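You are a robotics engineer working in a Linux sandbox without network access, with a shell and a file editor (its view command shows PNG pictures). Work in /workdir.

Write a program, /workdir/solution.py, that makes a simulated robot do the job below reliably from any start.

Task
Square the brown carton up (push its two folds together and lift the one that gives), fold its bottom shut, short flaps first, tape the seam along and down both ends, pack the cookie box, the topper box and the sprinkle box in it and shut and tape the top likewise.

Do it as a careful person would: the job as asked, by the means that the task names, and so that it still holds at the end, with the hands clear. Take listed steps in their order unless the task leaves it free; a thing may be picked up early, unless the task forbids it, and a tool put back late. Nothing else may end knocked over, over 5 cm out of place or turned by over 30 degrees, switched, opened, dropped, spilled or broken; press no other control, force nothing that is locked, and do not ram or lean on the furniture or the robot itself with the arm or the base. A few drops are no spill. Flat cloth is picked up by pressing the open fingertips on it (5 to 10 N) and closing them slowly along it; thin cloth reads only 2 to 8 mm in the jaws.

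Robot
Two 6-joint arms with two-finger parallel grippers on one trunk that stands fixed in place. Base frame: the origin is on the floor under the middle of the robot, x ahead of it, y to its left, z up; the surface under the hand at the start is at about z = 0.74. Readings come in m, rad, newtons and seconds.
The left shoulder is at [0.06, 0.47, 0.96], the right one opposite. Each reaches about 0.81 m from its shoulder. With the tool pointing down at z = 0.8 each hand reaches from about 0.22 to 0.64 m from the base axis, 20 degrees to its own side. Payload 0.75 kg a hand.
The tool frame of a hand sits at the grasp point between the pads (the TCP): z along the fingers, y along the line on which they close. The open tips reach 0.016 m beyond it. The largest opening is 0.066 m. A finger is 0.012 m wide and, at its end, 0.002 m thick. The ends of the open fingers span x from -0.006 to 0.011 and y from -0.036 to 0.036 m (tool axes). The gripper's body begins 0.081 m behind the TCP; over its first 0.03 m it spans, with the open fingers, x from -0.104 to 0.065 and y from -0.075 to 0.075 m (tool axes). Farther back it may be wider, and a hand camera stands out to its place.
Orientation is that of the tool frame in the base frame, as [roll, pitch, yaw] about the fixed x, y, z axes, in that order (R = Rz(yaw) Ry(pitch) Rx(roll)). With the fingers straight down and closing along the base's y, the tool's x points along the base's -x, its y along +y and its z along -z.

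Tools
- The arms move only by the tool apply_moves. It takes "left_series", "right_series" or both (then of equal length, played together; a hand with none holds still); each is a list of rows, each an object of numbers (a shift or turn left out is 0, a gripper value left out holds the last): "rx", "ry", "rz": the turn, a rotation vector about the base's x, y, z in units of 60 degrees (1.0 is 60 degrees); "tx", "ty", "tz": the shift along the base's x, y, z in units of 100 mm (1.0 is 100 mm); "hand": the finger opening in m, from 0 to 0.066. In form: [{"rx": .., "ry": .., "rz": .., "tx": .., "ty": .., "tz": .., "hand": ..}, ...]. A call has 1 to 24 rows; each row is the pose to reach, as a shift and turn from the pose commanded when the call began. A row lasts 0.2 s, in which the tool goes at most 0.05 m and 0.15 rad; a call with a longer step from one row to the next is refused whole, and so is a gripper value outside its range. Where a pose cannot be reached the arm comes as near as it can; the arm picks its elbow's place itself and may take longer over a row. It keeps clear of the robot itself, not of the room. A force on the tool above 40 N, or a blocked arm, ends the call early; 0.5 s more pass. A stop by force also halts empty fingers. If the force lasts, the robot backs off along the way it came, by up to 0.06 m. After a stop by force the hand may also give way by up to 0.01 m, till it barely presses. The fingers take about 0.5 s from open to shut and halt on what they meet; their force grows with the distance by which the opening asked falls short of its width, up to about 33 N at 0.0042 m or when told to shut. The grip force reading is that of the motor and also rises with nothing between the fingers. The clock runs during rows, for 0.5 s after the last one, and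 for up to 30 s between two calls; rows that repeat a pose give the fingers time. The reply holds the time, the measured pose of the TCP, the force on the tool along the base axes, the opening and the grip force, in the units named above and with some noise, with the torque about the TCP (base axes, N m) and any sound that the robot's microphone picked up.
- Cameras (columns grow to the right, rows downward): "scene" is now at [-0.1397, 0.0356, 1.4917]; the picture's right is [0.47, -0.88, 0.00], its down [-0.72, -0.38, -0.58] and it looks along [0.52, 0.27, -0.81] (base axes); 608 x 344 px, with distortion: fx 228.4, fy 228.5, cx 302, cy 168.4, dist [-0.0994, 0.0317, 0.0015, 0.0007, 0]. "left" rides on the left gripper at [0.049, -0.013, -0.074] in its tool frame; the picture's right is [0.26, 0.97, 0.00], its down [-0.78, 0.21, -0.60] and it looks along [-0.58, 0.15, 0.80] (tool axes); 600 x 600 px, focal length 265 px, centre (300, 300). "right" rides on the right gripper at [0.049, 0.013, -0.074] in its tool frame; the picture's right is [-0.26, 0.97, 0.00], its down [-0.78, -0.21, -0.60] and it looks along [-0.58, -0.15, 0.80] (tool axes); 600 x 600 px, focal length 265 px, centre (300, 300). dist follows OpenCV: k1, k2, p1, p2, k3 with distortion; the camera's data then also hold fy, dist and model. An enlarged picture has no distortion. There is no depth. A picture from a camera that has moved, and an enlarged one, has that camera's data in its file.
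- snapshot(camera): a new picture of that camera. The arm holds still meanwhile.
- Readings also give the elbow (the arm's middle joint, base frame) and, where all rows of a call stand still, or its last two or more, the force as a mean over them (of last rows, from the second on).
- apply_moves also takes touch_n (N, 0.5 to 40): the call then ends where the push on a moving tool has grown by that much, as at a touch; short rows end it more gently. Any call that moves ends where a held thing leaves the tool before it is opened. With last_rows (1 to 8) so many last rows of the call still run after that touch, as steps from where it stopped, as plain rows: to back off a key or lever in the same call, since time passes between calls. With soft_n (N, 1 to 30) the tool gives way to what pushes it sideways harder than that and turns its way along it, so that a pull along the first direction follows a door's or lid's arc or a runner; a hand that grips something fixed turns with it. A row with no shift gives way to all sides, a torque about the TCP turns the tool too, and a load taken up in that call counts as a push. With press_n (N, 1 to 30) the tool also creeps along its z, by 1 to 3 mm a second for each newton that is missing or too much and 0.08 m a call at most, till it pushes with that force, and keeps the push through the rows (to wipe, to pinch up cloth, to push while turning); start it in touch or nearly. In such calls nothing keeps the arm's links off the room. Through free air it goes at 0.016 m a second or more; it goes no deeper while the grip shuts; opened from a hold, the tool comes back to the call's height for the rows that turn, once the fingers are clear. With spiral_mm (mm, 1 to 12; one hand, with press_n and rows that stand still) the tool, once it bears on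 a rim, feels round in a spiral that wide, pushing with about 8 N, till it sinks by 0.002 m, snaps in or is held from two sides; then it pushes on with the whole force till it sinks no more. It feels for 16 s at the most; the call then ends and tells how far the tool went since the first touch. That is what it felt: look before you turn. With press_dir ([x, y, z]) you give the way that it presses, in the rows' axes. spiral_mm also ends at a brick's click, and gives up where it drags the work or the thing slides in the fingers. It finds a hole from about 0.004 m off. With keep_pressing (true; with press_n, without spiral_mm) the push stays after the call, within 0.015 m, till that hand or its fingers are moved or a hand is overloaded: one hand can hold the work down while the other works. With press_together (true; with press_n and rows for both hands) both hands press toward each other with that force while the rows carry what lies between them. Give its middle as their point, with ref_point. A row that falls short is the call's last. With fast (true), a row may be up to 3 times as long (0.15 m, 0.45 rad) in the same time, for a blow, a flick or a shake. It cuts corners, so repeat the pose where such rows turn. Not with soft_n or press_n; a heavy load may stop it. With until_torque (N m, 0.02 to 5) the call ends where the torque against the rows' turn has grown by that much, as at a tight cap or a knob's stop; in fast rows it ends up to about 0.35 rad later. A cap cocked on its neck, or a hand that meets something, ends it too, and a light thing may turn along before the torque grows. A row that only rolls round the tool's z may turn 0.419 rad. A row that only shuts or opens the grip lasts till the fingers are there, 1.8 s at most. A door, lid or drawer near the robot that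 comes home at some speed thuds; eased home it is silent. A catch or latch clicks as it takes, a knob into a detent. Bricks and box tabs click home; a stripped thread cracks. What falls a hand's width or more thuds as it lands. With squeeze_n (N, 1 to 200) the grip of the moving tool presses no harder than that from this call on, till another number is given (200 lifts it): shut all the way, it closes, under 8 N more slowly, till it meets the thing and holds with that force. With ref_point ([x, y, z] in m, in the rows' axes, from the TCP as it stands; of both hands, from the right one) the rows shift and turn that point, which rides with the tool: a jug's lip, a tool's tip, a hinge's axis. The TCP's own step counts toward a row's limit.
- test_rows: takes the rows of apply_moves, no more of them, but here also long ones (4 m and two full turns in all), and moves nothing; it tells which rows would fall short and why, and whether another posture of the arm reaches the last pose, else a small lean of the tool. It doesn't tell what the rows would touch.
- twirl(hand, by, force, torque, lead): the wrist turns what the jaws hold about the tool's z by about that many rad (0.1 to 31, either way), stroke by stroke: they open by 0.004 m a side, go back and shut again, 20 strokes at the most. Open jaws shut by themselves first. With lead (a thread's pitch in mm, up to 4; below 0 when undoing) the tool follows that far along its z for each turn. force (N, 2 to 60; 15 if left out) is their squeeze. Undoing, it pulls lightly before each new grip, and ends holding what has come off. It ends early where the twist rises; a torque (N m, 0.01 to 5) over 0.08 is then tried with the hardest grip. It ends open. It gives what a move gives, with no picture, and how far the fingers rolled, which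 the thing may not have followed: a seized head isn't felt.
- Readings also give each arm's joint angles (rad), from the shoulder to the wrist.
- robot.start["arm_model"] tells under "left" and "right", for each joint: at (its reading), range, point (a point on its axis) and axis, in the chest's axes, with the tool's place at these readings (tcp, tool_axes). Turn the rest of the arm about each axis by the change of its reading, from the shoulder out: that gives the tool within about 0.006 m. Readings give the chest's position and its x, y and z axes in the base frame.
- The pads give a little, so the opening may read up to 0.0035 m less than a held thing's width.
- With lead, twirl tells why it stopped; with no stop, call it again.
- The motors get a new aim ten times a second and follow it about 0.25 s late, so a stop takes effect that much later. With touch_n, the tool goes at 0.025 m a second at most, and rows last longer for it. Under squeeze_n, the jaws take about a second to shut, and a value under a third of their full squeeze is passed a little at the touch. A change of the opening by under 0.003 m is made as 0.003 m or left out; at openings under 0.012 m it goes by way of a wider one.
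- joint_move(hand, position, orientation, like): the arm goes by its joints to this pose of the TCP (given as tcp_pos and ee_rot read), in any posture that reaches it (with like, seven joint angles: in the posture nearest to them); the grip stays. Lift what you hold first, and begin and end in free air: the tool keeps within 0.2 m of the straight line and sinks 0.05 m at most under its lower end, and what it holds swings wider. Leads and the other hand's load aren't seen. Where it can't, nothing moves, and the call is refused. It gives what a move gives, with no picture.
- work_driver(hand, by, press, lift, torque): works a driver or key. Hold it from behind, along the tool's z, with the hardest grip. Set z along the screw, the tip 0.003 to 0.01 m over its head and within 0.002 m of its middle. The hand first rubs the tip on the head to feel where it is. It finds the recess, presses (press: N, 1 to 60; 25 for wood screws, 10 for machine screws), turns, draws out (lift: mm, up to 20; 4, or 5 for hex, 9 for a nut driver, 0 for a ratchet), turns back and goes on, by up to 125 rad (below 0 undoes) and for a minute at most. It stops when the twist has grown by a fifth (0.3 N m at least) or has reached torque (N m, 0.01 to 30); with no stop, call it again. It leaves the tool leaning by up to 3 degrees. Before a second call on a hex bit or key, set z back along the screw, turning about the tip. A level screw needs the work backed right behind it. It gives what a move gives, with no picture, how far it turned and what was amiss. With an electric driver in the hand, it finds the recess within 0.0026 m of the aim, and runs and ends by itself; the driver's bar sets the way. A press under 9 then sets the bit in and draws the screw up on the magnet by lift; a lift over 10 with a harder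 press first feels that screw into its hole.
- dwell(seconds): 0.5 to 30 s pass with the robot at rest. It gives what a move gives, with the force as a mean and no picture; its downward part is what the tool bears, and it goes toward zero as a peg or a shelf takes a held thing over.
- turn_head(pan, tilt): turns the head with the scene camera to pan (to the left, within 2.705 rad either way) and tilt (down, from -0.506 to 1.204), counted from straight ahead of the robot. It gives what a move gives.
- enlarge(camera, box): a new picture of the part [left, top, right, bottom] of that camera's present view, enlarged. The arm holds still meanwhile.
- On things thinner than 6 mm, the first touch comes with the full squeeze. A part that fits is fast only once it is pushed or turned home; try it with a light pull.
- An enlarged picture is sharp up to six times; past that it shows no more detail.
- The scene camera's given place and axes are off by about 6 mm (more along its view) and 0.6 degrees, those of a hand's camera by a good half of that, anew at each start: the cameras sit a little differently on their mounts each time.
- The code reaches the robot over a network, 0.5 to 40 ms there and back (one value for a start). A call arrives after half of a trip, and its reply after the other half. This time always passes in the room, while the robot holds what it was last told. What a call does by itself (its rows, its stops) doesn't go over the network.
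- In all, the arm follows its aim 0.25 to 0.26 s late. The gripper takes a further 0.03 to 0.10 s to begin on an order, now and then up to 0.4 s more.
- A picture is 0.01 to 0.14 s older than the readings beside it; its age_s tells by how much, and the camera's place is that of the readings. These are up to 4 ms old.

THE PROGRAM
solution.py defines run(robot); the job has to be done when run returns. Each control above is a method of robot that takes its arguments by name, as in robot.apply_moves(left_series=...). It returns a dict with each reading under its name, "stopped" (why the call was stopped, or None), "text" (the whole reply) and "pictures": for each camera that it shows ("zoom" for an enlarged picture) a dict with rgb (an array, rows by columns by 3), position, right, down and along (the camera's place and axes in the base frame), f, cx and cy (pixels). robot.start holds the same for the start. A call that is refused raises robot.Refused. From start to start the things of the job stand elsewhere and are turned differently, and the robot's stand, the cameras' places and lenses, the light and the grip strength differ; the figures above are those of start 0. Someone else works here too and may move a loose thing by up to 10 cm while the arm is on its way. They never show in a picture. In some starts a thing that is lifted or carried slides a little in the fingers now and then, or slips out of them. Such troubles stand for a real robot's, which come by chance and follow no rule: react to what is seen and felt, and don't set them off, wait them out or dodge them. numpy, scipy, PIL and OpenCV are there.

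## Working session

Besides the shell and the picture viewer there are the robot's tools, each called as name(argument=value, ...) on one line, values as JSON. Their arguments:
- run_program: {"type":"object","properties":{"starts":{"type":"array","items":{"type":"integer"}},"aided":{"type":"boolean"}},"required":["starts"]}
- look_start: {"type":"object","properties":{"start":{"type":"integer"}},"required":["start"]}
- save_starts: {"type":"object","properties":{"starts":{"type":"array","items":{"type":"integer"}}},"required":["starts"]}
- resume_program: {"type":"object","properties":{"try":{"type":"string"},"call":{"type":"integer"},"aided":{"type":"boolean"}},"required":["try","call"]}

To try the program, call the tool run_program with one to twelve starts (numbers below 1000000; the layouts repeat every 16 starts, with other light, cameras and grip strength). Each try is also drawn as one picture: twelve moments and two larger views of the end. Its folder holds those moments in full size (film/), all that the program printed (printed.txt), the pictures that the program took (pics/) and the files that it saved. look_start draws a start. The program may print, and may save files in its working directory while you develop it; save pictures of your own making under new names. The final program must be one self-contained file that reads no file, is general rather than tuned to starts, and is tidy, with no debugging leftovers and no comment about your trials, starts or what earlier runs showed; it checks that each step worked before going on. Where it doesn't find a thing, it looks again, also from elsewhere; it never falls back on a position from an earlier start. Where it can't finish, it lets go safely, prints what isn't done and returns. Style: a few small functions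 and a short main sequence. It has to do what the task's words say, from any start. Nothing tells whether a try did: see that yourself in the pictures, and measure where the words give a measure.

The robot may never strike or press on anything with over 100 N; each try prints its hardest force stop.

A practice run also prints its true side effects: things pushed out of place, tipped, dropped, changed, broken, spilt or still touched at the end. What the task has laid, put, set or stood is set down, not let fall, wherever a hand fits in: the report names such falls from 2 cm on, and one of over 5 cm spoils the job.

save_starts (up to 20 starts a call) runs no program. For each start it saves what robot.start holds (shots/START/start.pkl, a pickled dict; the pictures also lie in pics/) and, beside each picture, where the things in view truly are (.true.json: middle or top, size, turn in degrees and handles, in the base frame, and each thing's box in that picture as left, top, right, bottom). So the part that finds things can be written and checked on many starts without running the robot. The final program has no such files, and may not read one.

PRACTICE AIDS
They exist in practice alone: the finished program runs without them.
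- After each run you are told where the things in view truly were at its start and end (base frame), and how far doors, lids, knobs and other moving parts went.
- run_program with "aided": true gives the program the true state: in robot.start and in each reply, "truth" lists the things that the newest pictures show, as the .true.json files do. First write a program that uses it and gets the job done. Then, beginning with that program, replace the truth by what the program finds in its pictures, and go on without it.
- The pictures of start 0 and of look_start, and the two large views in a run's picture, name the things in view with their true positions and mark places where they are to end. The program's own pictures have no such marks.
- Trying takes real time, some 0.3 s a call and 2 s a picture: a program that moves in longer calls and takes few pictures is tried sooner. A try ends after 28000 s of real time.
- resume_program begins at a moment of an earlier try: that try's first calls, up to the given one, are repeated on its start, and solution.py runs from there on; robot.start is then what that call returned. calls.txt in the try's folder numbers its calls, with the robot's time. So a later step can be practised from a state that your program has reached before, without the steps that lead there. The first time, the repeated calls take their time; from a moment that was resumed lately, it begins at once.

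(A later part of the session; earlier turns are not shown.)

```bash
cd /workdir; cat src/e_tape.py src/g_main.py
```

```text
# ---------------------------------------------------------------- taping

def holding_gun(point, yaw, pitch, roll=90, push=0 * Z, weight=GUN_WEIGHT):
    """The way of the right hand that puts the gun's roller on a point."""
    G = rot(Z, yaw) @ rot(Y, pitch) @ rot(X, roll)
    reach = G @ (ROLLER - GUN_GRIP.p)
    load = wrench(push, reach) + wrench(weight * Z, G @ (GUN_MIDDLE - GUN_GRIP.p))
    return Way(point - reach, G @ GUN_GRIP.R, None, load)


def high_enough(way):
    """Whether the gripper and the wrist stay off the table and the robot's base, and the shoulder within its range."""
    body, wrist = way.p + way.R @ vec(-0.104, 0, -0.1), way.p - WRIST * way.R[:, 2]
    return (body[2] > np.interp(body[0], (0.115, 0.13, 0.142, 0.15), (0.94, 0.915, 0.885, TABLE + 0.12))
            and wrist[2] > np.interp(wrist[0], (0.15, 0.19, 0.21, 0.23), (0.882, 0.866, 0.842, 0.8))
            and inverse('right', way.p, way.R)[1][1] < 1.18)


def roller_at(way):
    return way.p + way.R @ GUN_GRIP.R.T @ (ROLLER - GUN_GRIP.p)


def rearing(gun):
    """Ways that stand the lying gun up on its nose, so that its weight does not twist it in the fingers."""
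    ways = []
    for pitch, roll, share in ((0, 7, 0), (12, 15, 0.15), (24, 35, 0.5), (32, 65, 1)):
        yaw = gun.yaw + share * wrap(-15 - gun.yaw)
        axle = rot(Z, yaw) @ rot(Y, pitch) @ rot(X, roll) @ Z
        rise = ROLLER_RADIUS * np.hypot(*axle[:2]) - 0.002 - GUN_HEIGHT
        ways.append(holding_gun(gun.at(*ROLLER + rise * Z) + GUN_HEIGHT * axle, yaw, pitch, roll, weight=1.5 * (pitch > 0)))
    return ways


def hanging(carton, lean):
    """The gun in the air beside the carton, on its way there and back."""
    return holding_gun(vec(*carton.at(0.13, -0.17)[:2], carton.c[2] + 0.11), carton.yaw, 90 - lean)


def push_gun_over(b, gun):
    """Tip the standing gun over so that it lands on its proper side, or the other way if there is no room."""
    landing = (ROLL[0], 0.11) if gun.lie == ON_ITS_EDGE else (0.1, -0.14)
    side = np.sign(landing[1] * (clearance(gun.at(*landing)[:2], obstacles(b, 'gun')) - 0.01))
    points = [gun.at(ROLL[0], side * y, z) for y, z in ((-0.05, 0.16), (-0.05, 0.06), (0.04, 0.06), (0.03, 0.18))]
    b.go('right', *[tip(point, reaching('right', point), 0) for point in points], speed=0.1)


def lay_gun_home(b, gun):
    """Lift the gun by the end of its handle, held so loosely that it hangs; turn it, and lay it down in its place."""
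    def laying(ahead, height, lean):
        return Way(b.gun_home.at(*HANDLE_END + vec(ahead, 0, height)), b.gun_home.R @ rot(Y, -lean) @ DOWN)

    end = handle_end(gun)
    twist = np.clip(wrap(gun.yaw + 180 * gun.lie - heading(end - SHOULDER['right'])), -170, 170)
    by_carton = clearance(end[:2], [(b.at['carton'], vec(END, HALF_WIDTH))]) < 0.12
    grasp = Way(end, reaching('right', end, 25 * by_carton) @ rot(Z, -twist))
    above = within_reach('right', Way(end + 0.3 * Z, outward('right', end)))
    b.go('right', above, moved(grasp, 0.1 * Z, 0.055))
    b.go('right', grasp, speed=0.08)
    b.grip('right', 0, 12)
    note(b, 'end gripped')
    if b.arm['right'].gap() > 0.015:
        b.go('right', above._replace(R=above.R @ rot(Z, -twist)), above, laying(0.2, 0.3, 30), speed=0.12)
        note(b, 'hung')
    if b.arm['right'].gap() > 0.015:
        b.go('right', *[laying(0.2 - 0.278 * sin(a), 0.278 * cos(a) + 0.025 * sin(a) - GUN_HEIGHT, 30 - a / 2) for a in (0, 15, 30, 46)],
             laying(0, 0, 0), speed=0.08, touching=True)
        note(b, 'laid')
        b.at['gun'] = b.gun_home
    b.grip('right', 0.05)
    b.lift(0.12, 'right')


def handle_end(gun):
    return gun.at(*HANDLE_END * (1, 1 - 2 * gun.lie, 1))


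def tidy_gun(b):
    """See that the gun lies on its side in its place; bring it there if it has fallen or was moved."""
    lift_failed = b.tries in (2, 4)
    for _ in range(7):
        gun = find(b, 'gun')
        if gun.lie == ON_ITS_SIDE and gun.near(b.gun_home, 0.045, 20):
            return gun
        hub, end = gun.at(ROLL[0], 0, 0.025), handle_end(gun)
        way = b.gun_home.at(ROLL[0], 0, 0.025) - hub
        awkward = clearance(end[:2], things(b, 'gun')) < 0.05 or radius('right', end) > np.clip(radius('right', hub), 0.58, 0.7)
        if gun.lie >= ON_ITS_EDGE:
            push_gun_over(b, gun)
        elif (awkward or lift_failed) and np.linalg.norm(way) > 0.04:
            drag(b, {'right': np.linspace(hub, hub + way * min(1, 0.14 / np.linalg.norm(way)), 4)}, 5)
            lift_failed = False
        else:
            lay_gun_home(b, gun)
            lift_failed = True
        b.park('right')
    raise Trouble('the gun does not come to lie in its place')


def fetch_gun(b, carton):
    for _ in range(4):
        ways = rearing(tidy_gun(b))
        b.grip('right', 0.05)
        b.jump('right', moved(ways[0], 0.12 * Z), wrist_up=True)
        b.go('right', moved(ways[0], 0.06 * Z))
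        if close_look(b, 'right', 'gun'):
            b.go('right', ways[0], speed=0.08)
            b.go('right', ways[0]._replace(gap=0), hold=3, touching=True)
            note(b, 'gun gripped')
            if 0.017 < b.arm['right'].gap() < 0.031:
                b.put_down = lambda: (b.lift(0.1, 'right'), return_gun(b, carton)), 'right'
                b.go('right', *ways[1:], speed=0.12, touching=True)
                note(b, 'reared')
                b.go('right', ways[-1]._replace(p=ways[-1].p + 0.08 * Z), hanging(carton, 10))
                return
            b.grip('right', 0.05)
        b.lift(0.08, 'right')
        b.park('right')
    raise Trouble('the handle of the gun does not come between the fingers')


def return_gun(b, carton):
    ways = rearing(b.gun_home)[::-1]
    b.go('right', hanging(carton, 30), *[ways[0]._replace(p=ways[0].p + up * Z) for up in (0.1, 0.03)])
    b.put_down = None
    b.go('right', *ways, speed=0.08, touching=True)
    b.grip('right', 0.05)
    b.lift(0.12, 'right')
    b.park('right')


class Roller:
    """Steers the gun's roller in the plane of the seam, by stops (x, z, lean of the gun)."""

    def __init__(self, b):
        self.b, self.stop, self.askew = b, None, 0
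        self.shift, self.aside = np.zeros(3), 0         # the aim less the true place; how far it leads sideways
        self.go((OUTSIDE - 0.02, ABOVE + 0.05, 0), speed=0.15)

    def go(self, *stops, push=0 * Z, speed=0.1):
        ways, carton = [], self.b.at['carton']
        for stop in np.array(stops, float):
            last = stop if self.stop is None else self.stop
            for x, z, lean in np.linspace(last, stop, 2 + int(abs(stop[2] - last[2]) / 12))[1:]:
                point = carton.at(*vec(x, self.aside, z) + self.shift)
                raised = [holding_gun(point, carton.yaw + self.askew, 90 - lean + max(0, k - 7), 90 - min(k, 7), carton.R @ push)
                          for k in range(max(1, int(lean) - 55))]       # where it is too low: first canted, then steeper
                ways.append(next(filter(high_enough, raised), raised[-1]))
            self.stop = stop
        self.b.braced('right', *ways, share=0.55, speed=speed)

    def lag(self):
        arm = self.b.arm['right']
        return (roller_at(arm.want) - roller_at(arm.pose())) @ self.b.at['carton'].R

    def settle(self, push, least=-1.0):
        """Move the aim to where the roller is along the push, so that only the push bears on it. Tells how far."""
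        ahead = max(least, -self.lag() @ unit(push))
        self.shift += ahead * unit(push)
        return ahead

    def feel(self, push, gap):
        """Creep along the push till the carton answers it, which should be after the gap. The arm is slow to start."""
        self.shift -= gap * unit(push)
        self.stop[:2] += gap * unit(push)[::2]
        for step in range(16):
            self.shift += 0.003 * unit(push)
            self.go(self.stop, push=push, speed=0.05)
            if self.settle(push, -1 if step > 1 else 0) < -0.0005:
                return
        raise Trouble('the roller does not meet the carton')

    def sight(self):
        """Learn by sight where the roller truly is, at the height of its stop. Tells its turn off the seam."""
        now, (x, z, _) = self.b.arm['right'].pose(), self.stop
        found, G = find_roller(self.b, self.b.at['carton'].at(x, self.aside, z), now.R @ GUN_GRIP.R.T)
        note(self.b, 'sighted', self)
        self.shift[:2], self.aside = ((roller_at(now) - found) @ self.b.at['carton'].R)[:2], 0
        return np.degrees(G[:, 2] @ self.b.at['carton'].R[:, 0])

    def touch_top(self, x, y, lean):
        """Learn where the roller truly is: its height by touching the flaps, the rest by sight."""
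        self.aside = y
        self.go((x, ABOVE + 0.02, lean))
        self.feel(-2.5 * Z, 0.02)
        self.sight()
        self.go((x, ABOVE + 0.015, lean))

    def bear(self, stop, push):
        """Go to a stop under a push, and tell how far the roller sank along it. Count the tape that was heard coming off."""
        self.go(stop, push=push, speed=0.04)
        self.b.rips += 'rip' in self.b.heard
        note(self.b, 'bear', self)
        self.aside = np.clip(self.lag()[1], -0.008, 0.008)
        return self.settle(push)

    def press(self, stop, push):
        """Bear on the carton with the push, till the roller sinks no farther."""
        if not any(self.bear(stop, push) < 0.005 for _ in range(4)):
            raise Trouble('the roller finds nothing to bear on')

    def roll(self, *stops, push):
        if any(abs(self.bear(stop, push)) > 0.02 or np.linalg.norm(self.lag()) > 0.025 for stop in stops):
            raise Trouble('the roller does not run along the carton')


OUTSIDE, ABOVE, LEG = END + ROLLER_RADIUS, LID + ROLLER_RADIUS, 0.002      # the roller's x at a wall, its z on top and lowest
FAR_LEAN, NEAR_LEAN, FAR_PUSH, TOP_PUSH, NEAR_PUSH = -52, 86, -7.5 * X, -8 * Z, 6.5 * X


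def tape_far_end(roller):
    """Roll up the far wall and on over its edge."""
    rips = roller.b.rips
    roller.touch_top(0.085, -0.045, -35)
    roller.go((OUTSIDE + 0.02, ABOVE + 0.015, -40), (OUTSIDE + 0.02, LEG, FAR_LEAN))
    roller.feel(-3 * X, 0.02)
    roller.press((OUTSIDE, LEG, FAR_LEAN), FAR_PUSH)
    roller.roll((OUTSIDE, 0.03, FAR_LEAN), push=FAR_PUSH)
    roller.go((OUTSIDE - 0.006, ABOVE + 0.04, FAR_LEAN + 3), push=FAR_PUSH, speed=0.03)
    note(roller.b, 'far top', roller)
    roller.go((END - 0.012, ABOVE + 0.045, FAR_LEAN + 10))
    roller.b.rips = rips        # only tape on the seam holds the flaps


def tape_along(roller):
    """Roll along the seam towards the robot; the left hand lets go once enough tape was heard coming off."""
    b = roller.b
    for _ in range(3):
        roller.touch_top(0.085, 0, 0)
        roller.press((0.085, ABOVE, 0), TOP_PUSH)
        roller.go((END + 0.006, ABOVE, 0), push=TOP_PUSH, speed=0.03)
        note(b, 'far edge', roller)
        roller.go((END + 0.006, ABOVE + 0.015, 0), (0.09, ABOVE + 0.015, 0), (0.09, ABOVE + 0.003, 0))
        roller.press((0.09, ABOVE, 0), TOP_PUSH)
        roller.roll(*[(x, ABOVE, 0) for x in (0.06, 0.03, -0.003)], push=TOP_PUSH)
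        if b.rips >= 3:
            break
        roller.go((0, ABOVE + 0.02, 0))
    else:
        raise Trouble('the tape does not stick')
    release(b, b.at['carton'])
    roller.roll(*[(x, ABOVE, 8) for x in (-0.03, -0.06, -0.09)], push=TOP_PUSH)
    roller.go((-0.09, ABOVE, 8), (-END - 0.012, ABOVE, 8), push=1.35 * TOP_PUSH, speed=0.03)
    note(b, 'near top', roller)
    roller.go((-END - 0.012, ABOVE + 0.02, 8), (-END, ABOVE + 0.02, 40))


def steady(carton, up=0.0, push=0 * Z):
    """The left fingertips on the far half of the taped flaps, clear of the gun at the near wall."""
    point = carton.at(0.02, 0.045, LID + up)
    return tip(point, rot(Z, heading(point - SHOULDER['left']) - 32) @ rot(Y, -55) @ DOWN, 0, push)


def tape_near_end(roller):
    """Press the tape on, rung by rung up to the near edge, and roll it down the wall."""
    b, carton = roller.b, roller.b.at['carton']
    middle, *rungs = (vec(-OUTSIDE, z, NEAR_LEAN) for z in (0.036, 0.046, 0.056, 0.066))
    release(b, carton)
    roller.askew, roller.shift[2] = 4, 0        # the push twists the gun to the right in the fingers
    roller.go((-0.09, ABOVE + 0.018, NEAR_LEAN))
    roller.askew += np.clip(4 - roller.sight(), -5, 3)
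    roller.shift[1] += 0.006
    roller.go((-OUTSIDE - 0.014, ABOVE + 0.018, NEAR_LEAN), middle - 0.014 * X)
    b.go('left', steady(carton, 0.06), steady(carton, 0.015))
    b.go('left', steady(carton, 0, -13 * Z), speed=0.06, touching=True)
    roller.feel(3 * X, 0.014)
    roller.press(middle, NEAR_PUSH)
    for rung in rungs:
        roller.go(roller.stop - 0.008 * X, rung - 0.008 * X, rung - 0.003 * X)
        roller.go(rung, push=NEAR_PUSH, speed=0.04)
        note(b, 'near edge', roller)
        if roller.lag()[0] < -0.005:
            break
    roller.go(roller.stop - 0.01 * X, middle - 0.01 * X, middle - 0.003 * X)
    roller.press(middle, NEAR_PUSH)
    roller.roll((-OUTSIDE, LEG + 0.002, NEAR_LEAN), push=NEAR_PUSH)
    cut_tape(roller)


def cut_tape(roller):
    """Tip the blade towards the near wall, and push it on till the tape is heard to part."""
    roller.go((-OUTSIDE - 0.012, LEG + 0.003, 70), (-OUTSIDE - 0.025, LEG + 0.008, 32))
    for x in np.arange(-OUTSIDE - 0.012, -OUTSIDE + 0.025, 0.006):
        roller.go((x, LEG + 0.008, 32), push=3 * X, speed=0.05)
        note(roller.b, 'cut', roller)
        if 'snap' in roller.b.heard or roller.lag()[0] > 0.012:
            break
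    roller.go((-OUTSIDE - 0.035, LEG + 0.008, 32), (-OUTSIDE - 0.035, ABOVE + 0.05, 32))


TAPING = {'far end': tape_far_end, 'seam': tape_along, 'near end': tape_near_end}


def bare_parts(b, state):
    """Look at the seam and at both ends, and name the parts that lack tape."""
    carton = find_carton(b, state).spot
    above = scene_view(b, carton.c + 0.03 * Z, 0.13)
    b.go('right', within_reach('right', Way(carton.at(0.19, -0.105, LID + 0.04), rot(Z, carton.yaw + 125) @ DOWN, OPEN)))
    behind = hand_view(b, 'right')
    b.park('right')
    legs, seam = np.linspace(0.016, 0.037, 4)[:, None] * Z, np.linspace(-0.103, 0.103, 24)[:, None] * X
    lanes = ((behind, carton_in(behind, carton), legs + END * X), (above, carton, seam + LID * Z), (above, carton, legs - END * X))
    return [part for part, lane in zip(TAPING, lanes) if not shows_tape(*lane)]


def tape_parts(b, carton):
    if b.bare != ['near end']:
        hold_shut(b, carton)
    fetch_gun(b, carton)
    roller = Roller(b)
    while b.bare:
        TAPING[b.bare[0]](roller)
        del b.bare[0]
    return_gun(b, carton)


def seal(b, state):
    """Tape the seam and both ends, look whether the tape is on, and go over what is still bare."""
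    for _ in range(4):
        if b.bare:
            tape_parts(b, find_carton(b, state).spot)
        release(b, b.at['carton'])
        b.lift(0.08, 'left')
        b.park('left')
        b.bare = bare_parts(b, state)
        if not b.bare:
            return
    print('Not done: the tape does not look whole on the', ' and the '.join(b.bare))


# ---------------------------------------------------------------- the job

def let_go(b):
    """Put down what is still carried, open the fingers and take the hands away, but for one that holds the flaps shut."""
    if b.holding:
        carton = b.at['carton']
        hold_shut(b, Spot(carton.c + (b.arm['left'].fingertip() - carton.at(HOLD_AT, 0)) * (1, 1, 0), carton.yaw))
    if b.put_down and any(b.arm[hand].gap() > 0.001 for hand in b.put_down[1:]):
        b.put_down[0]()
    b.put_down = None
    hands = ['right'] if b.holding else list(SIDE)
    for hand in hands:
        if b.arm[hand].gap() > 0.001:
            b.grip(hand, min(OPEN, b.arm[hand].gap() + 0.014))
    for height, hand in product((0.05, 0.2), hands):
        b.lift(np.clip(1.0 - b.arm[hand].want.p[2], 0, height), hand)
    b.park(*hands)


def attempt(b, step, *arguments):
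    """Try a step till it works, and tell whether it did."""
    for b.tries in (0, 1, 2, 3, 4, 1, 2, 3):
        try:
            if b.tries:
                let_go(b)
            step(b, *arguments)
            return True
        except (Trouble, b.robot.Refused) as trouble:
            print('Trouble:', trouble)
            note(b, 'trouble')
    return False


JOB = (
    ('find the things', survey),
    ('square the carton up', open_carton),
    ('stand it bottom up', turn_carton, stand_on_flaps, 'tube', 'open'),
    ('fold the short bottom flaps', tuck_bottom_flaps),
    ('fold the long bottom flaps', shut_bottom),
    ('tape the bottom', seal, 'bottom shut'),
    ('put the gun down', tidy_gun),
    ('lay the carton on its end', turn_carton, lay_on_end, 'bottom shut', 'on end'),
    ('stand it on its bottom', turn_carton, stand_on_bottom, 'on end', 'upright'),
    ('spread the long top flaps', splay_long_flaps),
    *[(f'pack the {name}', pack, name) for name in BOXES],
    ('fold the top flaps', shut_top),
    ('slide the carton out', slide_shut),
    ('tape the top', seal, 'top shut'),
    ('put the gun back', tidy_gun),
)


def run(robot):
    b = Bench(robot)
    for number, (_, *step) in enumerate(JOB):
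        if not attempt(b, *step):
            b.holding = False
            attempt(b, let_go)
            print('Not done:', '; '.join(what for what, *_ in JOB[number:]))
            return
    print('The carton is packed and taped.')
```

```bash
cd /workdir; cat src/d_steps.py
```

```text
# ---------------------------------------------------------------- making room

PACKING_ROOM, PICKING_REACH = vec(0.175, 0.19), 0.57      # kept free round the carton; from a shoulder to a box


def clearance(points, zones):
    """Least distance of table points from the rectangles (spot, half sizes); below 0 inside one."""
    return np.min([(np.abs((points - spot.c[:2]) @ spot.R[:2, :2]) - half).max(-1) for spot, half in zones], 0)


def gun_zones(gun):
    return [(Spot(gun.at(*middle), gun.yaw), vec(*half)) for middle, half in GUN_OUTLINE]


def things(b, but):
    """Rectangles for what stands on the table."""
    halves = {'flat': FLAT_HALF, 'carton': PACKING_ROOM - 0.015 if b.splay else vec(END, HALF_WIDTH),
              **{name: size[:2] / 2 + 0.008 for name, size in BOXES.items()}}
    zones = [(b.at[name], half) for name, half in halves.items() if name in b.at and name != but]
    return zones + (gun_zones(b.at['gun']) if but != 'gun' else [])


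def obstacles(b, but):
    """Rectangles for the things and for what lies beyond the free part of the table."""
    return things(b, but) + [(Spot(vec(b.edge - 0.99, 0, 0), 0), 1), (Spot(vec(0, 1.58, 0), 0), 1),
                             (Spot(vec(1.64, 0.115, 0), 0), vec(1, 0.23))]


def nearer_hand(point):
    return min(SIDE, key=lambda hand: radius(hand, point))


def free_place(b, name, keep_out, reach):
    """The nearest place for a box that is out of the zones and within reach, by a clear straight way."""
    box, solid = b.at[name], obstacles(b, name)
    outline = np.array([box.at(x, y)[:2] - box.c[:2] for x in np.linspace(-0.5, 0.5, 5) * BOXES[name][0]
                        for y in vec(-0.5, 0.5) * BOXES[name][1]])
    if clearance(box.c[:2] + outline, keep_out).min() > 0 and radius(nearer_hand(box.c), box.c) < reach + 0.01:
        return box
    shifts = np.mgrid[-24:25, -24:25].reshape(2, -1).T * 0.01
    goals, ways = box.c[:2] + shifts, box.c[:2] + shifts * np.linspace(0.1, 1, 8)[:, None, None]
    squeeze = np.maximum(0, 0.012 - clearance(goals[:, None] + outline, keep_out + solid).min(-1))
    bump = np.maximum(0, -clearance(ways[:, :, None] + outline, solid).min((0, 2)))
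    stretch = np.maximum(0, np.linalg.norm(goals - SHOULDER[nearer_hand(box.c)][:2], axis=1) - reach)
    by_gun = np.maximum(0, 0.045 - clearance(goals[:, None] + outline, gun_zones(b.gun_home)).min(-1))
    cost = np.linalg.norm(shifts, axis=1) + 12 * (squeeze + bump + stretch) + 3 * by_gun
    return Spot(vec(*goals[np.argmin(cost)], box.c[2]), box.yaw)


def reaching(hand, point, least=0):
    """Tool axes that lean towards the shoulder as far as it takes to reach the point."""
    lean = np.degrees(np.arcsin(np.clip((radius(hand, point) - 0.545) / 0.216, sin(least), sin(48 if point[2] < TABLE + 0.045 else 65))))
    return outward(hand, point) @ rot(Y, -lean)


def drag(b, tracks, press):
    """Press a fingertip of each hand named on the first point of its track and draw it through the others."""
    def finger(hand, point, up, push):
        R = reaching(hand, point, 20 * (len(tracks) - 1))
        return tip(point + (up + 0.009 * np.hypot(*R[:2, 2])) * Z, R, 0, push)

    def ways(part, up=0.0, force=0.0):
        return {hand: [finger(hand, point, up, force * (0.4 * unit(track[-1] - track[0]) * (len(track[part]) > 1) - Z))
                       for point in track[part]] for hand, track in tracks.items()}

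    first, last = slice(0, 1), slice(-1, None)
    b.move({hand: ways(first, 0.1)[hand] + ways(first, 0.02)[hand] for hand in tracks})
    b.move(ways(first, 0, press), speed=0.06, touching=True)
    note(b, 'pressed')
    b.move(ways(slice(None), 0, press), speed=0.08, touching=True)
    note(b, 'drawn')
    b.move({hand: ways(last)[hand] + ways(last, 0.1)[hand] for hand in tracks})
    b.park(*tracks)


def make_room(b, names, keep_out, reach):
    """Slide boxes out of the zones, and to within reach. The finger goes deeper on one that did not follow it."""
    depth = dict.fromkeys(names, 0.001)
    for _ in range(8):
        goals = {name: free_place(b, name, keep_out, reach) for name in names}
        names_left = [name for name in names if not goals[name].near(b.at[name], 0.015, 360)]
        if not names_left:
            return
        name = names_left[0]
        start, way = b.at[name], goals[name].c - b.at[name].c
        top = start.c + Z * (BOXES[name][2] / 2 - depth[name]) - 0.003 * unit(way)
        drag(b, {nearer_hand(top): np.linspace(top, top + way, 4)}, 5)
        b.at[name] = goals[name]
        look_at_table(b, *names)
        if b.at[name].near(start, np.linalg.norm(way) / 2, 360):
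            depth[name] = min(0.009, depth[name] + 0.004)


def work_place(b):
    """Where the bottom is taped: both hands reach it there, and it is clear of the gun."""
    return Spot(vec(max(0.37, b.edge + 0.095), max(0.01, b.gun_home.c[1] + 0.235), ON_FLAPS), -27)


def packing_place(b):
    return Spot(vec(max(0.355, b.edge + 0.085), max(0.02, b.gun_home.c[1] + 0.235), ON_BOTTOM), -18)


def squaring_place(b):
    """Where the flat carton is opened: its folds face the hands, with room for the right one beside the gun."""
    return Spot(vec(0.41, max(-0.125, b.gun_home.c[1] + 0.125) + FLAT_HALF[1], TABLE), 0)


def flat_contacts(start, goal):
    """A point on the flat carton for each hand: well apart, and as near to the shoulders as can be."""
    points = [(x, y, FLAT_TOP) for x in (-0.085, -0.025, 0.025, 0.085) for y in np.linspace(-0.14, 0.14, 7)]

    def cost(pair):
        ends = [[spot.at(*point) for point in pair] for spot in (start, goal)]
        crowding = sum(max(0, 0.17 - left[1] + right[1]) for left, right in ends)
        return 5 * crowding + sum(max(0.45, *[radius(hand, end[k]) for end in ends]) ** 4
                                  for k, hand in enumerate(SIDE)) - 0.1 * np.hypot(*np.subtract(*pair)[:2])

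    return dict(zip(SIDE, min(((left, right) for left in points for right in points), key=cost)))


def lay_out(b):
    """Slide the flat carton to where it is opened, and the boxes out of its way."""
    goal = squaring_place(b)
    keep_out = [(b.at['flat'].toward(goal, share), FLAT_HALF - 0.01) for share in (0.25, 0.5, 0.75)]
    keep_out += [(goal, FLAT_HALF), (Spot(goal.at(-0.02, 0.04), 0), vec(0.055, 0.31)), (work_place(b), PACKING_ROOM),
                 (packing_place(b), PACKING_ROOM)]
    make_room(b, BOXES, keep_out, PICKING_REACH)
    for _ in range(9):
        flat = b.at['flat']
        if flat.near(goal, 0.014, 3.5):
            return
        stage = flat.toward(goal, min(1, 35 / (abs(wrap(goal.yaw - flat.yaw)) + 1e-6)))
        drag(b, {hand: [flat.toward(stage, share).at(*point) for share in np.linspace(0, 1, 4)]
                 for hand, point in flat_contacts(flat, stage).items()}, 8)
        b.at['flat'] = stage
        look_at_table(b, 'flat', *BOXES)
    raise Trouble('the flat carton does not come to lie before the hands')


# ---------------------------------------------------------------- squaring the carton up

# The left and the right fingertip above the table as they push the folds; a carton that stays flat is met otherwise next time.
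TIP_HEIGHTS = np.array([(2.1, 7.4), (1.3, 8.2), (2.9, 7.4), (1.0, 6.6), (2.1, 8.8)]) / 1000


def square_up(b):
    """Push the two folds together, lift the right one, and bend it on beyond square so that it stays."""
    flat, out, up = b.at['flat'], {hand: 0.02 for hand in SIDE}, {hand: 0.012 for hand in SIDE}

    def fold(hand, angle=0, inward=0.0, down=0.0, above=0.0):
        """The hand's way with the carton opened by an angle. From 65 degrees on the right one cups its corner."""
        if hand == 'left':
            lean, gap, shift = np.interp(angle, (35, 65), (45, 52)), 0, vec(0, 0, np.interp(angle, (35, 65), (0, 0.012)))
        else:
            lean, gap = np.interp(angle, (30, 65, 115, 135), (10, 45, 45, 52)), np.interp(angle, (65, 85), (0, 0.036))
            shift = vec(0, 0.15 * (1 - cos(angle)), max(0, 0.15 * sin(angle) - 0.004))
            shift += gap * vec(0, sin(lean) * np.tan(np.radians(90.1 - angle)) + cos(lean) / 2, -sin(lean) / 2)
        point = vec(-0.02, SIDE[hand] * (FLAT_HALF[1] + out[hand]), up[hand] + above) + shift
        return tip(flat.at(*point), leaning(flat, SIDE[hand] * Y, lean), gap, flat.R @ vec(0, -SIDE[hand] * inward, -down))

    def settle(values, axis, share=1.0):
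        for hand in SIDE:
            values[hand] -= share * b.arm[hand].lag() @ (flat.R @ axis(hand))

    def play(steps, speed):
        b.both(lambda hand: [fold(hand, *step) for step in steps], speed=speed, touching=True)

    b.both(lambda hand: [fold(hand, above=0.09), fold(hand, above=0.008)])
    while sinking := [hand for hand in SIDE if b.arm[hand].lag()[2] > -0.005 and up[hand] > -0.015]:
        up.update({hand: up[hand] - 0.005 for hand in sinking})
        play([(0,)], 0.06)
    b.both(lambda hand: [moved(b.arm[hand].want, -(b.arm[hand].lag()[2] + 0.001) * Z)], touching=True)
    for hand, height in zip(SIDE, TIP_HEIGHTS[b.tries % len(TIP_HEIGHTS)]):
        up[hand], out[hand] = b.arm[hand].fingertip()[2] - TABLE + height, 0.012
    play([(0, 0, 0, 0.003), (0,)], 0.06)
    settle(up, lambda hand: Z, -0.7)
    out.update(left=0.0, right=0.0)
    play([(0,), (0, 8), (0, 18)], 0.06)
    settle(out, lambda hand: SIDE[hand] * Y)
    note(b, 'edge', 'up %.1f %.1f out %.1f %.1f' % (up['left'] * 1000, up['right'] * 1000, out['left'] * 1000, out['right'] * 1000))
    play([(0, 18), (7, 18), (14, 12), (25, 8), (35, 8)], 0.045)
    spread = (b.arm['right'].lag() - b.arm['left'].lag()) @ flat.R[:, 1]
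    note(b, 'opened 35', 'spread %.1f' % (spread * 1000))
    if not -0.014 < spread < 0.013:
        play([(20, 10), (7, 10), (0, 6)] if spread > 0 else [], 0.06)
        b.both(lambda hand: [moved(b.arm[hand].want, vec(0, 0.02 * SIDE[hand], up)) for up in (0.005, 0.16)])
        raise Trouble('the carton did not open')
    play([(45, 5), (55, 4), (65, 4)], 0.07)
    note(b, 'opened 65')
    play([(72, 3), (79, 3), (86, 3, 2), (95, 3, 3)], 0.06)
    b.go('right', fold('right', 95, 2, 9), touching=True)
    note(b, 'opened 95')
    up['right'] -= b.arm['right'].lag()[2]
    b.go('left', moved(b.arm['left'].want, vec(0, 0.05, 0.02)), moved(b.arm['left'].want, vec(0, 0.11, 0.17)))
    note(b, 'alone')
    b.go('right', *[fold('right', angle, 1.5, down) for angle, down in ((95, 9), (105, 7), (115, 5), (125, 4), (135, 4))],
         speed=0.08, hold=20, touching=True)
    note(b, 'overbent')
    b.go('right', *[fold('right', angle) for angle in range(125, 74, -10)], speed=0.1, touching=True)
    b.go('right', moved(b.arm['right'].want, vec(0, -0.06, 0.05)))
    b.park()


def open_carton(b):
    if 'flat' in b.at:
        look_at_table(b, 'flat', *BOXES)
        lay_out(b)
        square_up(b)
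        flat = b.at.pop('flat')
        b.at['carton'] = Spot(flat.at(0, FLAT_HALF[1] - HALF_LENGTH, HALF_WIDTH), flat.yaw - 90)
    if abs(find_carton(b, 'tube').skew) > 15:
        raise Trouble('the carton does not stay square')


def tip_up(b, lying, pinches, swing, goal):
    """Pinch upright flaps of the carton, which lies with them towards the robot, and turn it till they point up.

    The swing's stops are (share of the way to the goal, height of the carton's middle, angle).
    """
    def holding(spot, pitch=0, gap=None):
        R = spot.R @ rot(Y, pitch)
        return {hand: Way(spot.c + R @ point, R @ rot(Y, -57) @ DOWN, gap) for hand, point in pinches.items()}

    def play(*stops, **how):
        b.move({hand: [stop[hand] for stop in stops] for hand in pinches}, **how)

    def swing_on():
        stops = [holding(Spot(vec(*lying.toward(goal, share).c[:2], up), lying.toward(goal, share).yaw), pitch)
                 for share, up, pitch in swing]
        nearest = np.argmax([np.trace(stop['right'].R.T @ b.arm['right'].want.R) for stop in stops])
        play(*stops[nearest:], speed=0.15, touching=True)
        note(b, 'swung')
        b.put_down = None
        play(holding(goal, 90), speed=0.05, touching=True)
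        play(holding(goal, 90, 0.04), hold=1, touching=True)
        b.move({hand: [within_reach(hand, Way(way.p + vec(-0.01, 0, 0.06), rot(Y, -20) @ way.R))]
                for hand, way in holding(goal, 90).items()})

    b.move({hand: [Way(way.p + vec(-0.03, 0, 0.15), rot(Y, 20) @ way.R, OPEN), moved(way, lying.R @ vec(-0.06, 0, 0.05)),
                   moved(way, lying.R @ vec(-0.045, 0, 0.02))] for hand, way in holding(lying, gap=OPEN).items()})
    play(holding(lying), speed=0.08)
    play(holding(lying, gap=0), hold=2, touching=True)
    note(b, 'pinched')
    if not all(0.001 < b.arm[hand].gap() < 0.008 for hand in pinches):
        raise Trouble('the flaps are not between the fingers')
    b.put_down = swing_on, *pinches
    swing_on()
    b.park(*pinches)


def tucking_place(b):
    return Spot(vec(max(0.34, b.edge + 0.07), 0, ON_FLAPS), -90)


def stand_on_flaps(b, carton):
    """Take the lying carton by its short bottom flaps and stand it on its top flaps."""
    swing = ((0.15, ON_SIDE + 0.06, 8), (0.7, ON_FLAPS + 0.05, 45), (1, ON_FLAPS + 0.03, 80), (1, ON_FLAPS + 0.012, 90))
    lying = Spot(carton.c, carton.yaw + 90)
    deeper = np.clip(0.305 - min(lying.at(-0.105, y)[0] for y in (-HALF_LENGTH, HALF_LENGTH)), 0, 0.02)     # clear of the robot's base
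    tip_up(b, lying, {hand: vec(deeper - 0.105, side * HALF_LENGTH, 0.022 + deeper / 2) for hand, side in SIDE.items()},
           swing, Spot(tucking_place(b).c, 0))
    b.at['carton'] = tucking_place(b)


def turn_carton(b, step, before, after):
    """Bring the carton from one way of standing to another, unless it is seen to be there already."""
    sight = find_carton(b, before, after)
    if sight.state == before:
        step(b, sight.spot)
        if find_carton(b, before, after).state != after:
            raise Trouble('the carton did not turn over')


# ---------------------------------------------------------------- flaps

def on_flap(carton, out, angle, rho, off=0.004, along=0.0):
    """A point rho from the hinge of the upper flap on the wall that faces `out`, and `off` from its outer face.

    The flap's angle is 0 when it stands up and 90 when it is shut; `along` runs beside the hinge, as y for a
    short flap and as x for a long one.
    """
    short = abs(out[0]) > 0.5
    hinge = out * HALF_LENGTH + SHORT_HINGE * Z + along * Y if short else out * HALF_WIDTH + LONG_HINGE * Z + along * X
    return carton.at(*hinge + rho * (cos(angle) * Z - sin(angle) * out) + off * (cos(angle) * out + sin(angle) * Z))


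def leaning(carton, out, degrees):
    """Tool axes that close along the carton's y, with the wrist leaning towards `out`."""
    return carton.R @ rot(np.cross(Z, out), degrees) @ DOWN


def crease_push(carton, out, angle, rho, splayed=False):
    """The force that it takes to fold a flap on, in or out, at this angle; a fresh crease resists most at 25 degrees."""
    moment = np.sign(angle) * np.interp(abs(angle), (0, 10, 20, 35, 75), (0, 0.27, 0.43, 0.43, 0.28))
    if splayed:
        moment = np.interp(angle, (-40, 10), (0, 0.28))
    return carton.R @ (-cos(angle) * out - sin(angle) * Z) * moment / rho * (0.68 if abs(out[0]) > 0.5 else 1)


def tuck_bottom_flaps(b):
    """Bend both short flaps far into the carton, which stands crosswise, so that they spring back to level."""
    carton = bring(b, tucking_place(b), 0.03, 12, 'open').spot

    def finger(hand, angle, rho, lean, off=0.004, effort=0.0):
        out = -SIDE[hand] * X
        return tip(on_flap(carton, out, angle, rho, off), leaning(carton, out, lean) @ rot(Z, -90), 0,
                   effort * crease_push(carton, out, angle, rho))

    b.both(lambda hand: [finger(hand, 0, 0.11, 22, 0.04), finger(hand, 0, 0.055, 22, 0.025)])
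    bend = [(angle, 0.055, 22) for angle in (0, 10, 20, 35, 50, 70)] + [(90, 0.048, 15), (110, 0.042, 10), (135, 0.037, 5)]
    b.both(lambda hand: [finger(hand, *step, effort=1) for step in bend] + [finger(hand, 160, 0.034, 2, effort=1.6)],
           speed=0.07, touching=True)
    b.call('dwell', seconds=8)
    note(b, 'tucked')
    b.expect_near(0.02, 'a short flap does not go down')
    b.both(lambda hand: [finger(hand, 130, 0.035, 5), finger(hand, 90, 0.045, 10, 0.02), finger(hand, 90, 0.03, 15, 0.11)],
           touching=True)
    b.park()


def pinching(carton, out, angle=0, along=0.0, push=0 * Z):
    """The way of a hand whose fingers lie on both faces of a flap."""
    R = leaning(carton, out, -angle) @ rot(Z, -90 * out[0])
    return Way(on_flap(carton, out, angle, 0.058, 0, along), R, None, wrench(push, 0 * Z))


def pinch(b, hand, way):
    b.go(hand, within_reach(hand, moved(way, 0.02 * Z - 0.05 * way.R[:, 2], 0.045)), moved(way, -0.035 * way.R[:, 2]), way)
    b.grip(hand, 0)
    if not 0.001 < b.arm[hand].gap() < 0.008:
        raise Trouble('the flap is not between the fingers')


def unpinch(b, hand):
    b.grip(hand, 0.04)
    b.go(hand, moved(b.arm[hand].want, -0.055 * b.arm[hand].want.R[:, 2]))


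def bring(b, goal, distance, degrees, *states):
    """Draw the standing carton by an upright flap till it is near the goal, and tell how it stands."""
    hand, out = ('left', -X) if 'upright' in states else ('right', -Y)
    for _ in range(4):
        sight = find_carton(b, *states)
        if sight.spot.near(goal, distance, degrees) or sight.state == 'half shut':
            return sight
        ways = [pinching(sight.spot.toward(goal, share), out) for share in np.linspace(0, 1, 5)]
        pinch(b, hand, ways[0])
        b.go(hand, *[moved(way, 0.001 * Z) for way in ways[1:]], speed=0.12, touching=True)
        b.at['carton'] = goal
        unpinch(b, hand)
        b.park(hand)
    raise Trouble('the carton does not follow the hand')


HOLD_AT, LONG_RHO, HOLD_PUSH = -0.072, 0.048, 13      # the left hand on the long flaps: x, from the hinge, force


def on_long_flap(carton, hand, along, angle=90, rho=LONG_RHO, off=0.004, push=0 * Z):
    """The way of a hand with its fingertip on its long flap. Low down, the right one is twisted to keep its wrist bent."""
    out, twist = SIDE[hand] * Y, np.interp(angle, (0, 50), (20, 0)) * (hand == 'right' and carton.c[2] < ON_FLAPS)
    return tip(on_flap(carton, out, angle, rho, off, along), rot(Z, twist) @ leaning(carton, out, max(35, 35 - angle / 3)), 0, push)


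def fold_long_flap(b, carton, hand, along, start=0):
    """Fold the hand's long flap shut from the angle at which it stands; the other hand braces the carton."""
    def folding(angle):
        rho = np.interp(angle, (35, 80), (LONG_RHO if start else 0.061, LONG_RHO))
        effort = np.interp(angle, (35, 65), (1.2 + 0.25 * b.tries, 1))
        return on_long_flap(carton, hand, along, angle, rho, push=effort * crease_push(carton, SIDE[hand] * Y, angle, rho, start < 0))

    b.go(hand, *[on_long_flap(carton, hand, along, angle, 0.125, 0.03) for angle in (start / 2, start)],
         on_long_flap(carton, hand, along, start, LONG_RHO if start else 0.061, 0.025))
    b.braced(hand, *map(folding, (*range(start, 0, 15), 0, 10, 20, 35, 50, 65, 80)),
             on_long_flap(carton, hand, along, push=-11 * Z), speed=0.07)
    note(b, hand + ' shut')
    b.expect_near(0.018, 'a long flap does not go down', hand)


def hold_shut(b, carton):
    """The left hand presses both long flaps down, its fingers astride the seam. After trouble it presses on anew."""
    pressing = tip(carton.at(HOLD_AT, 0, LID + 0.0015), carton.R @ rot(Y, -20) @ DOWN, 0.06, -HOLD_PUSH * Z)
    if not b.holding:
        b.go('left', *[within_reach('left', moved(pressing, carton.R @ vec(0, y, z), OPEN)) for y, z in ((0.15, 0.1), (0, 0.065))])
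    anew = [pressing._replace(p=pressing.p + 0.004 * Z)] if b.tries else []
    b.go('left', *anew, pressing, speed=0.06, touching=True)
    b.holding = True


def release(b, carton):
    if b.holding:
        b.holding = False
        b.go('left', moved(b.arm['left'].want, 0.02 * Z), moved(b.arm['left'].want, carton.R @ vec(-0.05, 0.17, 0.07), 0.04))


def take_over(b, carton):
    """The left hand spreads its fingers from its flap over both, which frees the right hand."""
    along = (b.arm['right'].want.p - carton.c) @ carton.R[:, 0]
    b.go('right', *[on_long_flap(carton, 'right', x, 84, push=-3 * Z) for x in (along, 0.03)],
         on_long_flap(carton, 'right', 0.03, push=-8 * Z), speed=0.08, touching=True)
    note(b, 'slid')
    point = on_flap(carton, Y, 90, LONG_RHO, 0.003, HOLD_AT)
    ways = []
    for share in (0.25, 0.5, 0.75, 1):
        R, gap = carton.R @ rot(Y, -20 * share) @ rot(X, -35 * (1 - share)) @ DOWN, 0.06 * share
        ways.append(tip(point - R[:, 1] * gap / 2, R, gap, -5 * Z))
    b.go('left', *ways, speed=0.05, touching=True)
    b.holding, b.splay, b.rips, b.bare = True, 0, 0, list(TAPING)
    hold_shut(b, carton)
    b.go('right', moved(b.arm['right'].want, carton.R @ vec(0, -0.04, 0.08)))
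    b.park('right')
    note(b, 'held')


def shut_bottom(b):
    """Fold both long flaps over the short ones and hold them down."""
    carton = bring(b, work_place(b), 0.018 + 0.015 * b.tries, 5 + 4 * b.tries, 'tucked').spot
    pinch(b, 'right', pinching(carton, -Y, 0, -0.04))
    fold_long_flap(b, carton, 'left', HOLD_AT)
    unpinch(b, 'right')
    fold_long_flap(b, carton, 'right', HOLD_AT + 0.02)
    take_over(b, carton)
```

```bash
cd /workdir; cat src/f_top.py
```

```text
# ---------------------------------------------------------------- turning over and packing

def lay_on_end(b, carton):
    """Lift the carton between two fingertips near one end, so that it swings round, and lower it on the other end."""
    def finger(hand, along, height, angle, squeeze=0.0, gap=0.0):
        side = SIDE[hand]
        R = rot(X, side * 12) @ rot(Y, angle + 180 * (side < 0)) @ rot(X, -side * 90)
        point = carton.at(along, side * (HALF_WIDTH + 0.002 + gap), TABLE + height - carton.c[2])
        return tip(point, carton.R @ R @ DOWN, 0, carton.R @ vec(0, -side * squeeze, 0))

    def play(*stops, **how):
        b.both(lambda hand: [finger(hand, *stop) for stop in stops], **how)

    for hand in SIDE:
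        b.jump(hand, finger(hand, -0.06, 0.19, 0, gap=0.06), wrist_up=hand == 'right')
    play((-0.06, 0.12, 0, 0, 0.03))
    play((-0.06, 0.12, 0), (-0.06, 0.12, 0, 11), speed=0.05, touching=True)
    note(b, 'squeezed')
    play((-0.04, 0.19, 25, 11), (0.0, 0.25, 55, 11), speed=0.1, touching=True)
    note(b, 'lifted')
    play((0.03, 0.25, 100, 11), speed=0.1, touching=True)
    note(b, 'rolled')
    play((0.04, 0.2, 92, 11), (0.04, 0.173, 90, 11), (0.04, 0.165, 90, 5), speed=0.06, touching=True)
    note(b, 'lowered')
    play((0.04, 0.165, 90, 0, 0.03), (0.04, 0.27, 70, 0, 0.09))
    b.park()
    b.at['carton'] = Spot(vec(*carton.at(0.04, 0)[:2], ON_END), carton.yaw)


def stand_on_bottom(b, carton):
    """Take the carton, which lies on its end, by a long flap and stand it on its taped bottom."""
    goal = packing_place(b)
    swing = ((0.1, ON_END + 0.02, 5), (0.5, ON_END + 0.035, 35), (0.9, ON_END, 65), (1, ON_BOTTOM + 0.02, 90))
    tip_up(b, carton, {'right': vec(-0.105, -HALF_WIDTH, 0)}, swing, goal)
    b.at['carton'] = goal


def splay_long_flaps(b):
    """Bend both long flaps outwards, so that a hand gets down into the carton. The left one is pinched, which steadies it."""
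    sight = bring(b, packing_place(b), 0.025 + 0.02 * b.tries, 7 + 5 * b.tries, 'upright')
    carton, start = sight.spot, sight.flaps[0] if sight.flaps[0] < -12 else 0

    def finger(angle, rho=0.055, off=-0.007, effort=0.0):
        return tip(on_flap(carton, -Y, angle, rho, off), leaning(carton, -Y, 10 - angle / 8) @ rot(Z, 90), 0,
                   effort * crease_push(carton, -Y, angle, rho))

    def pinched(angle):
        return pinching(carton, Y, min(start, angle * 0.85), push=crease_push(carton, Y, angle, 0.058))

    pinch(b, 'left', pinched(0))
    b.go('right', Way(finger(0, 0.13, 0.05).p, carton.R @ DOWN, 0), finger(0, 0.105, -0.02))
    b.go('right', finger(0, 0.055, -0.02), speed=0.1)
    note(b, 'inside')
    angles = (0, -10, -20, -35, -50, -65, -80, -95)
    b.move({'left': [pinched(angle) for angle in angles], 'right': [finger(angle, effort=1) for angle in angles]},
           speed=0.07, hold=15, touching=True)
    note(b, 'splayed')
    b.move({'left': [pinching(carton, Y, angle) for angle in (-65, -50)], 'right': [finger(-65), finger(-45, 0.06, -0.02)]},
           speed=0.1, touching=True)
    unpinch(b, 'left')
    b.go('right', finger(-35, 0.13, -0.02))
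    b.lift(0.08, 'left')
    b.park()
    b.splay = 45
    if max(find_carton(b, 'upright').flaps) > -28:
        raise Trouble('a long flap does not stay out')


# For each box: its place along the carton, what it stands on, and how the hand leans to keep off the near flap.
FLOOR = -0.042
SLOTS = {'cookie box': (-0.048, 0, 15), 'topper box': (0.02, 0, 0), 'sprinkle box': (-0.042, 0.038, 12)}
GRIP_DEPTH = 0.003


def straddle(b, hand, middle):
    """Lower the open fingers on both sides of a box; if one meets its top, try again a little to the side."""
    _, across, along = middle.R.T
    for aside in (0, 0.006, -0.006, 0.012, -0.012):
        grasp = moved(middle, aside * across)
        b.go(hand, moved(grasp, -0.03 * along))
        b.go(hand, moved(grasp, -0.011 * along), speed=0.05, touching=True)
        note(b, 'astride')
        if b.arm[hand].lag()[2] > -0.005:
            b.go(hand, grasp, speed=0.05, touching=True)
            return grasp
        b.go(hand, moved(grasp, -0.03 * along), touching=True)
    raise Trouble('a finger meets the top of the box')


def pick_up(b, name):
    def grasping(box):
        R = reaching(hand, box.c) @ rot(Z, -wrap(box.yaw - heading(box.c - SHOULDER[hand]), 180))
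        return Way(box.c + Z * (BOXES[name][2] / 2 - GRIP_DEPTH), R, OPEN)

    hand = nearer_hand(b.at[name].c)
    b.go(hand, *[moved(grasping(b.at[name]), up * Z) for up in (0.13, 0.05)])
    if not (box := close_look(b, hand, name)):
        raise Trouble(f'the {name} is no longer where it was')
    grasp = straddle(b, hand, grasping(box))
    b.grip(hand, 0, 15)
    note(b, 'gripped')
    if abs(b.arm[hand].gap() - BOXES[name][1] + 0.001) > 0.005:
        raise Trouble(f'the {name} is not between the fingers')
    b.put_down = lambda: (b.lift(0.1, hand), b.go(hand, *[moved(grasp, up * Z, 0) for up in (0.2, 0.02, 0.001)], touching=True)), hand
    b.go(hand, moved(b.arm[hand].want, 0.06 * Z), Way(box.c + 0.21 * Z - 0.08 * unit(box.c - SHOULDER[hand]) * vec(1, 1, 0),
                                                      outward(hand, box.c)))
    return hand


def over_carton(b, hand, x, y, z, lean=0, gap=None):
    carton = b.at['carton']
    return Way(carton.at(x, SIDE[hand] * y, z), carton.R @ rot(Y, lean) @ rot(Z, -90 * SIDE[hand]) @ DOWN, gap)


def put_in(b, hand, name):
    (along, base, lean), (_, width, height) = SLOTS[name], BOXES[name]

    def over(x, y, bottom, lean=0):
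        way = over_carton(b, hand, x, y, bottom + height / 2, lean)
        return moved(way, -way.R[:, 2] * (height / 2 - GRIP_DEPTH))

    b.go(hand, over(0, 0.2, 0.125), over(0, 0.08, 0.125), over(0, 0.012, 0.075))
    note(b, 'over')
    rest = FLOOR + base + width / 2 * sin(lean)
    b.go(hand, over(along / 3, 0, 0.06), over(along / 2, 0, rest + 0.035, lean / 2), over(along, 0, rest + 0.012, lean), speed=0.1)
    b.put_down = None
    b.go(hand, over(along, 0, rest - 0.001, lean), speed=0.04, touching=True)
    note(b, 'set down')
    b.grip(hand, min(OPEN, width + 0.012))
    b.go(hand, over(along + 0.03 * sin(lean), 0, rest + 0.03, lean), speed=0.12)


def is_packed(b, hand, name):
    """Look into the carton with a hand that is in it or parked."""
    if b.arm[hand].want.p[2] > 1:
        b.go(hand, over_carton(b, hand, 0, 0.09, 0.16, gap=OPEN))
    b.go(hand, over_carton(b, hand, 0, 0.02, 0.11), speed=0.12)
    packed = seen_inside(b, hand, name)
    b.go(hand, over_carton(b, hand, 0, 0.09, 0.16))
    b.park(hand)
    return packed


def pack(b, name):
    bring(b, packing_place(b), 0.05 + 0.01 * b.tries, 14 + 3 * b.tries, 'upright')
    if not (b.tries and is_packed(b, 'left', name)):
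        find(b, name)
        make_room(b, [name], [(b.at['carton'], PACKING_ROOM - 0.015)], PICKING_REACH + 0.035)
        hand = pick_up(b, name)
        put_in(b, hand, name)
        if not is_packed(b, hand, name):
            raise Trouble(f'the {name} is not seen in the carton')
    del b.at[name]


def shut_top(b):
    """Fold the short flaps; the far one is bent far in so that it stays, the near one is held till a long flap covers it."""
    carton = bring(b, packing_place(b), 0.035 + 0.01 * b.tries, 8 + 3 * b.tries, 'upright', 'half shut').spot

    def finger(hand, angle, rho, lean, off=0.008, effort=0.0):
        out = -SIDE[hand] * X
        sideways = np.interp(angle, (20, 80), (40, 25)) if hand == 'right' else -25
        R = carton.R @ rot(Y, -SIDE[hand] * lean) @ rot(X, sideways) @ DOWN
        return tip(on_flap(carton, out, angle, rho, off, 0.025), R, 0, effort * crease_push(carton, out, angle, rho))

    b.both(lambda hand: [finger(hand, 0, 0.105, 2, 0.03), finger(hand, 0, 0.05, 10, 0.026)])
    b.both(lambda hand: [finger(hand, angle, 0.05, 12, 0.008 - angle / 25000, 1) for angle in (0, 10, 20, 35, 50, 65, 80, 95)],
           speed=0.07, touching=True)
    note(b, 'short shut')
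    b.go('left', b.arm['left'].want._replace(load=wrench(-8 * Z, 0 * Z)), touching=True)
    b.braced('right', finger('right', 115, 0.043, 8, 0.005, 1), finger('right', 138, 0.038, 5, 0.007, 1),
             finger('right', 160, 0.034, 4, 0.008, 1.3), speed=0.06)
    b.call('dwell', seconds=8)
    note(b, 'far tucked')
    b.expect_near(0.025, 'a short flap does not go down')
    b.braced('right', finger('right', 130, 0.035, 5), finger('right', 90, 0.045, 5, 0.02), finger('right', 90, 0.05, 0, 0.09))
    note(b, 'far free')
    fold_long_flap(b, carton, 'right', HOLD_AT + 0.04, -60)
    b.go('left', moved(b.arm['left'].want, 0.02 * Z), moved(b.arm['left'].want, carton.R @ vec(0, 0.04, 0.1)))
    fold_long_flap(b, carton, 'left', HOLD_AT, -60)
    take_over(b, carton)


def taping_place(b):
    """Where the gun gets down both ends of the carton although it stands low: as far right as the lying gun allows."""
    floor = grid(np.linspace(-END, END, 9), np.linspace(-HALF_WIDTH, HALF_WIDTH, 7), 0)
    for y in np.arange(-0.05, 0.03, 0.005):
        spot = Spot(vec(0.501, y, ON_BOTTOM), np.interp(y, (-0.05, 0), (-49, -43)))
        if clearance((spot.c + floor @ spot.R.T)[..., :2], gun_zones(b.gun_home)).min() > 0.015:
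            break
    return spot


def slide_shut(b):
    """Slide the carton, its flaps held shut, to where it is taped."""
    goal = taping_place(b)
    for _ in range(4):
        carton = find_carton(b, 'top shut').spot
        if carton.near(goal, 0.009, 3):
            return
        hold_shut(b, carton)
        held = {'left': b.arm['left'].want, 'right': on_long_flap(carton, 'right', 0.07, push=-8 * Z)}

        def sliding(hand, share, effort=0.45):
            way, spot = held[hand], carton.toward(goal, share)
            local = (way.p - carton.c) @ carton.R
            pull = effort * (2 - way.load[2]) * unit(goal.at(*local) - way.p)
            return Way(spot.at(*local), spot.R @ carton.R.T @ way.R, way.gap, way.load + wrench(pull, 0 * Z))

        b.go('right', moved(held['right'], carton.R @ vec(0, -0.04, 0.08)), moved(held['right'], 0.015 * Z))
        b.go('right', held['right'], speed=0.06, touching=True)
        b.both(lambda hand: [sliding(hand, share) for share in (0, 0.25, 0.5, 0.75, 1)] + [sliding(hand, 1, 0)],
               speed=0.06, touching=True)
        note(b, 'slid')
        b.go('right', moved(b.arm['right'].want, 0.015 * Z), moved(b.arm['right'].want, goal.R @ vec(0, -0.04, 0.08)))
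        b.park('right')
    raise Trouble('the carton does not slide to where it is taped')
```

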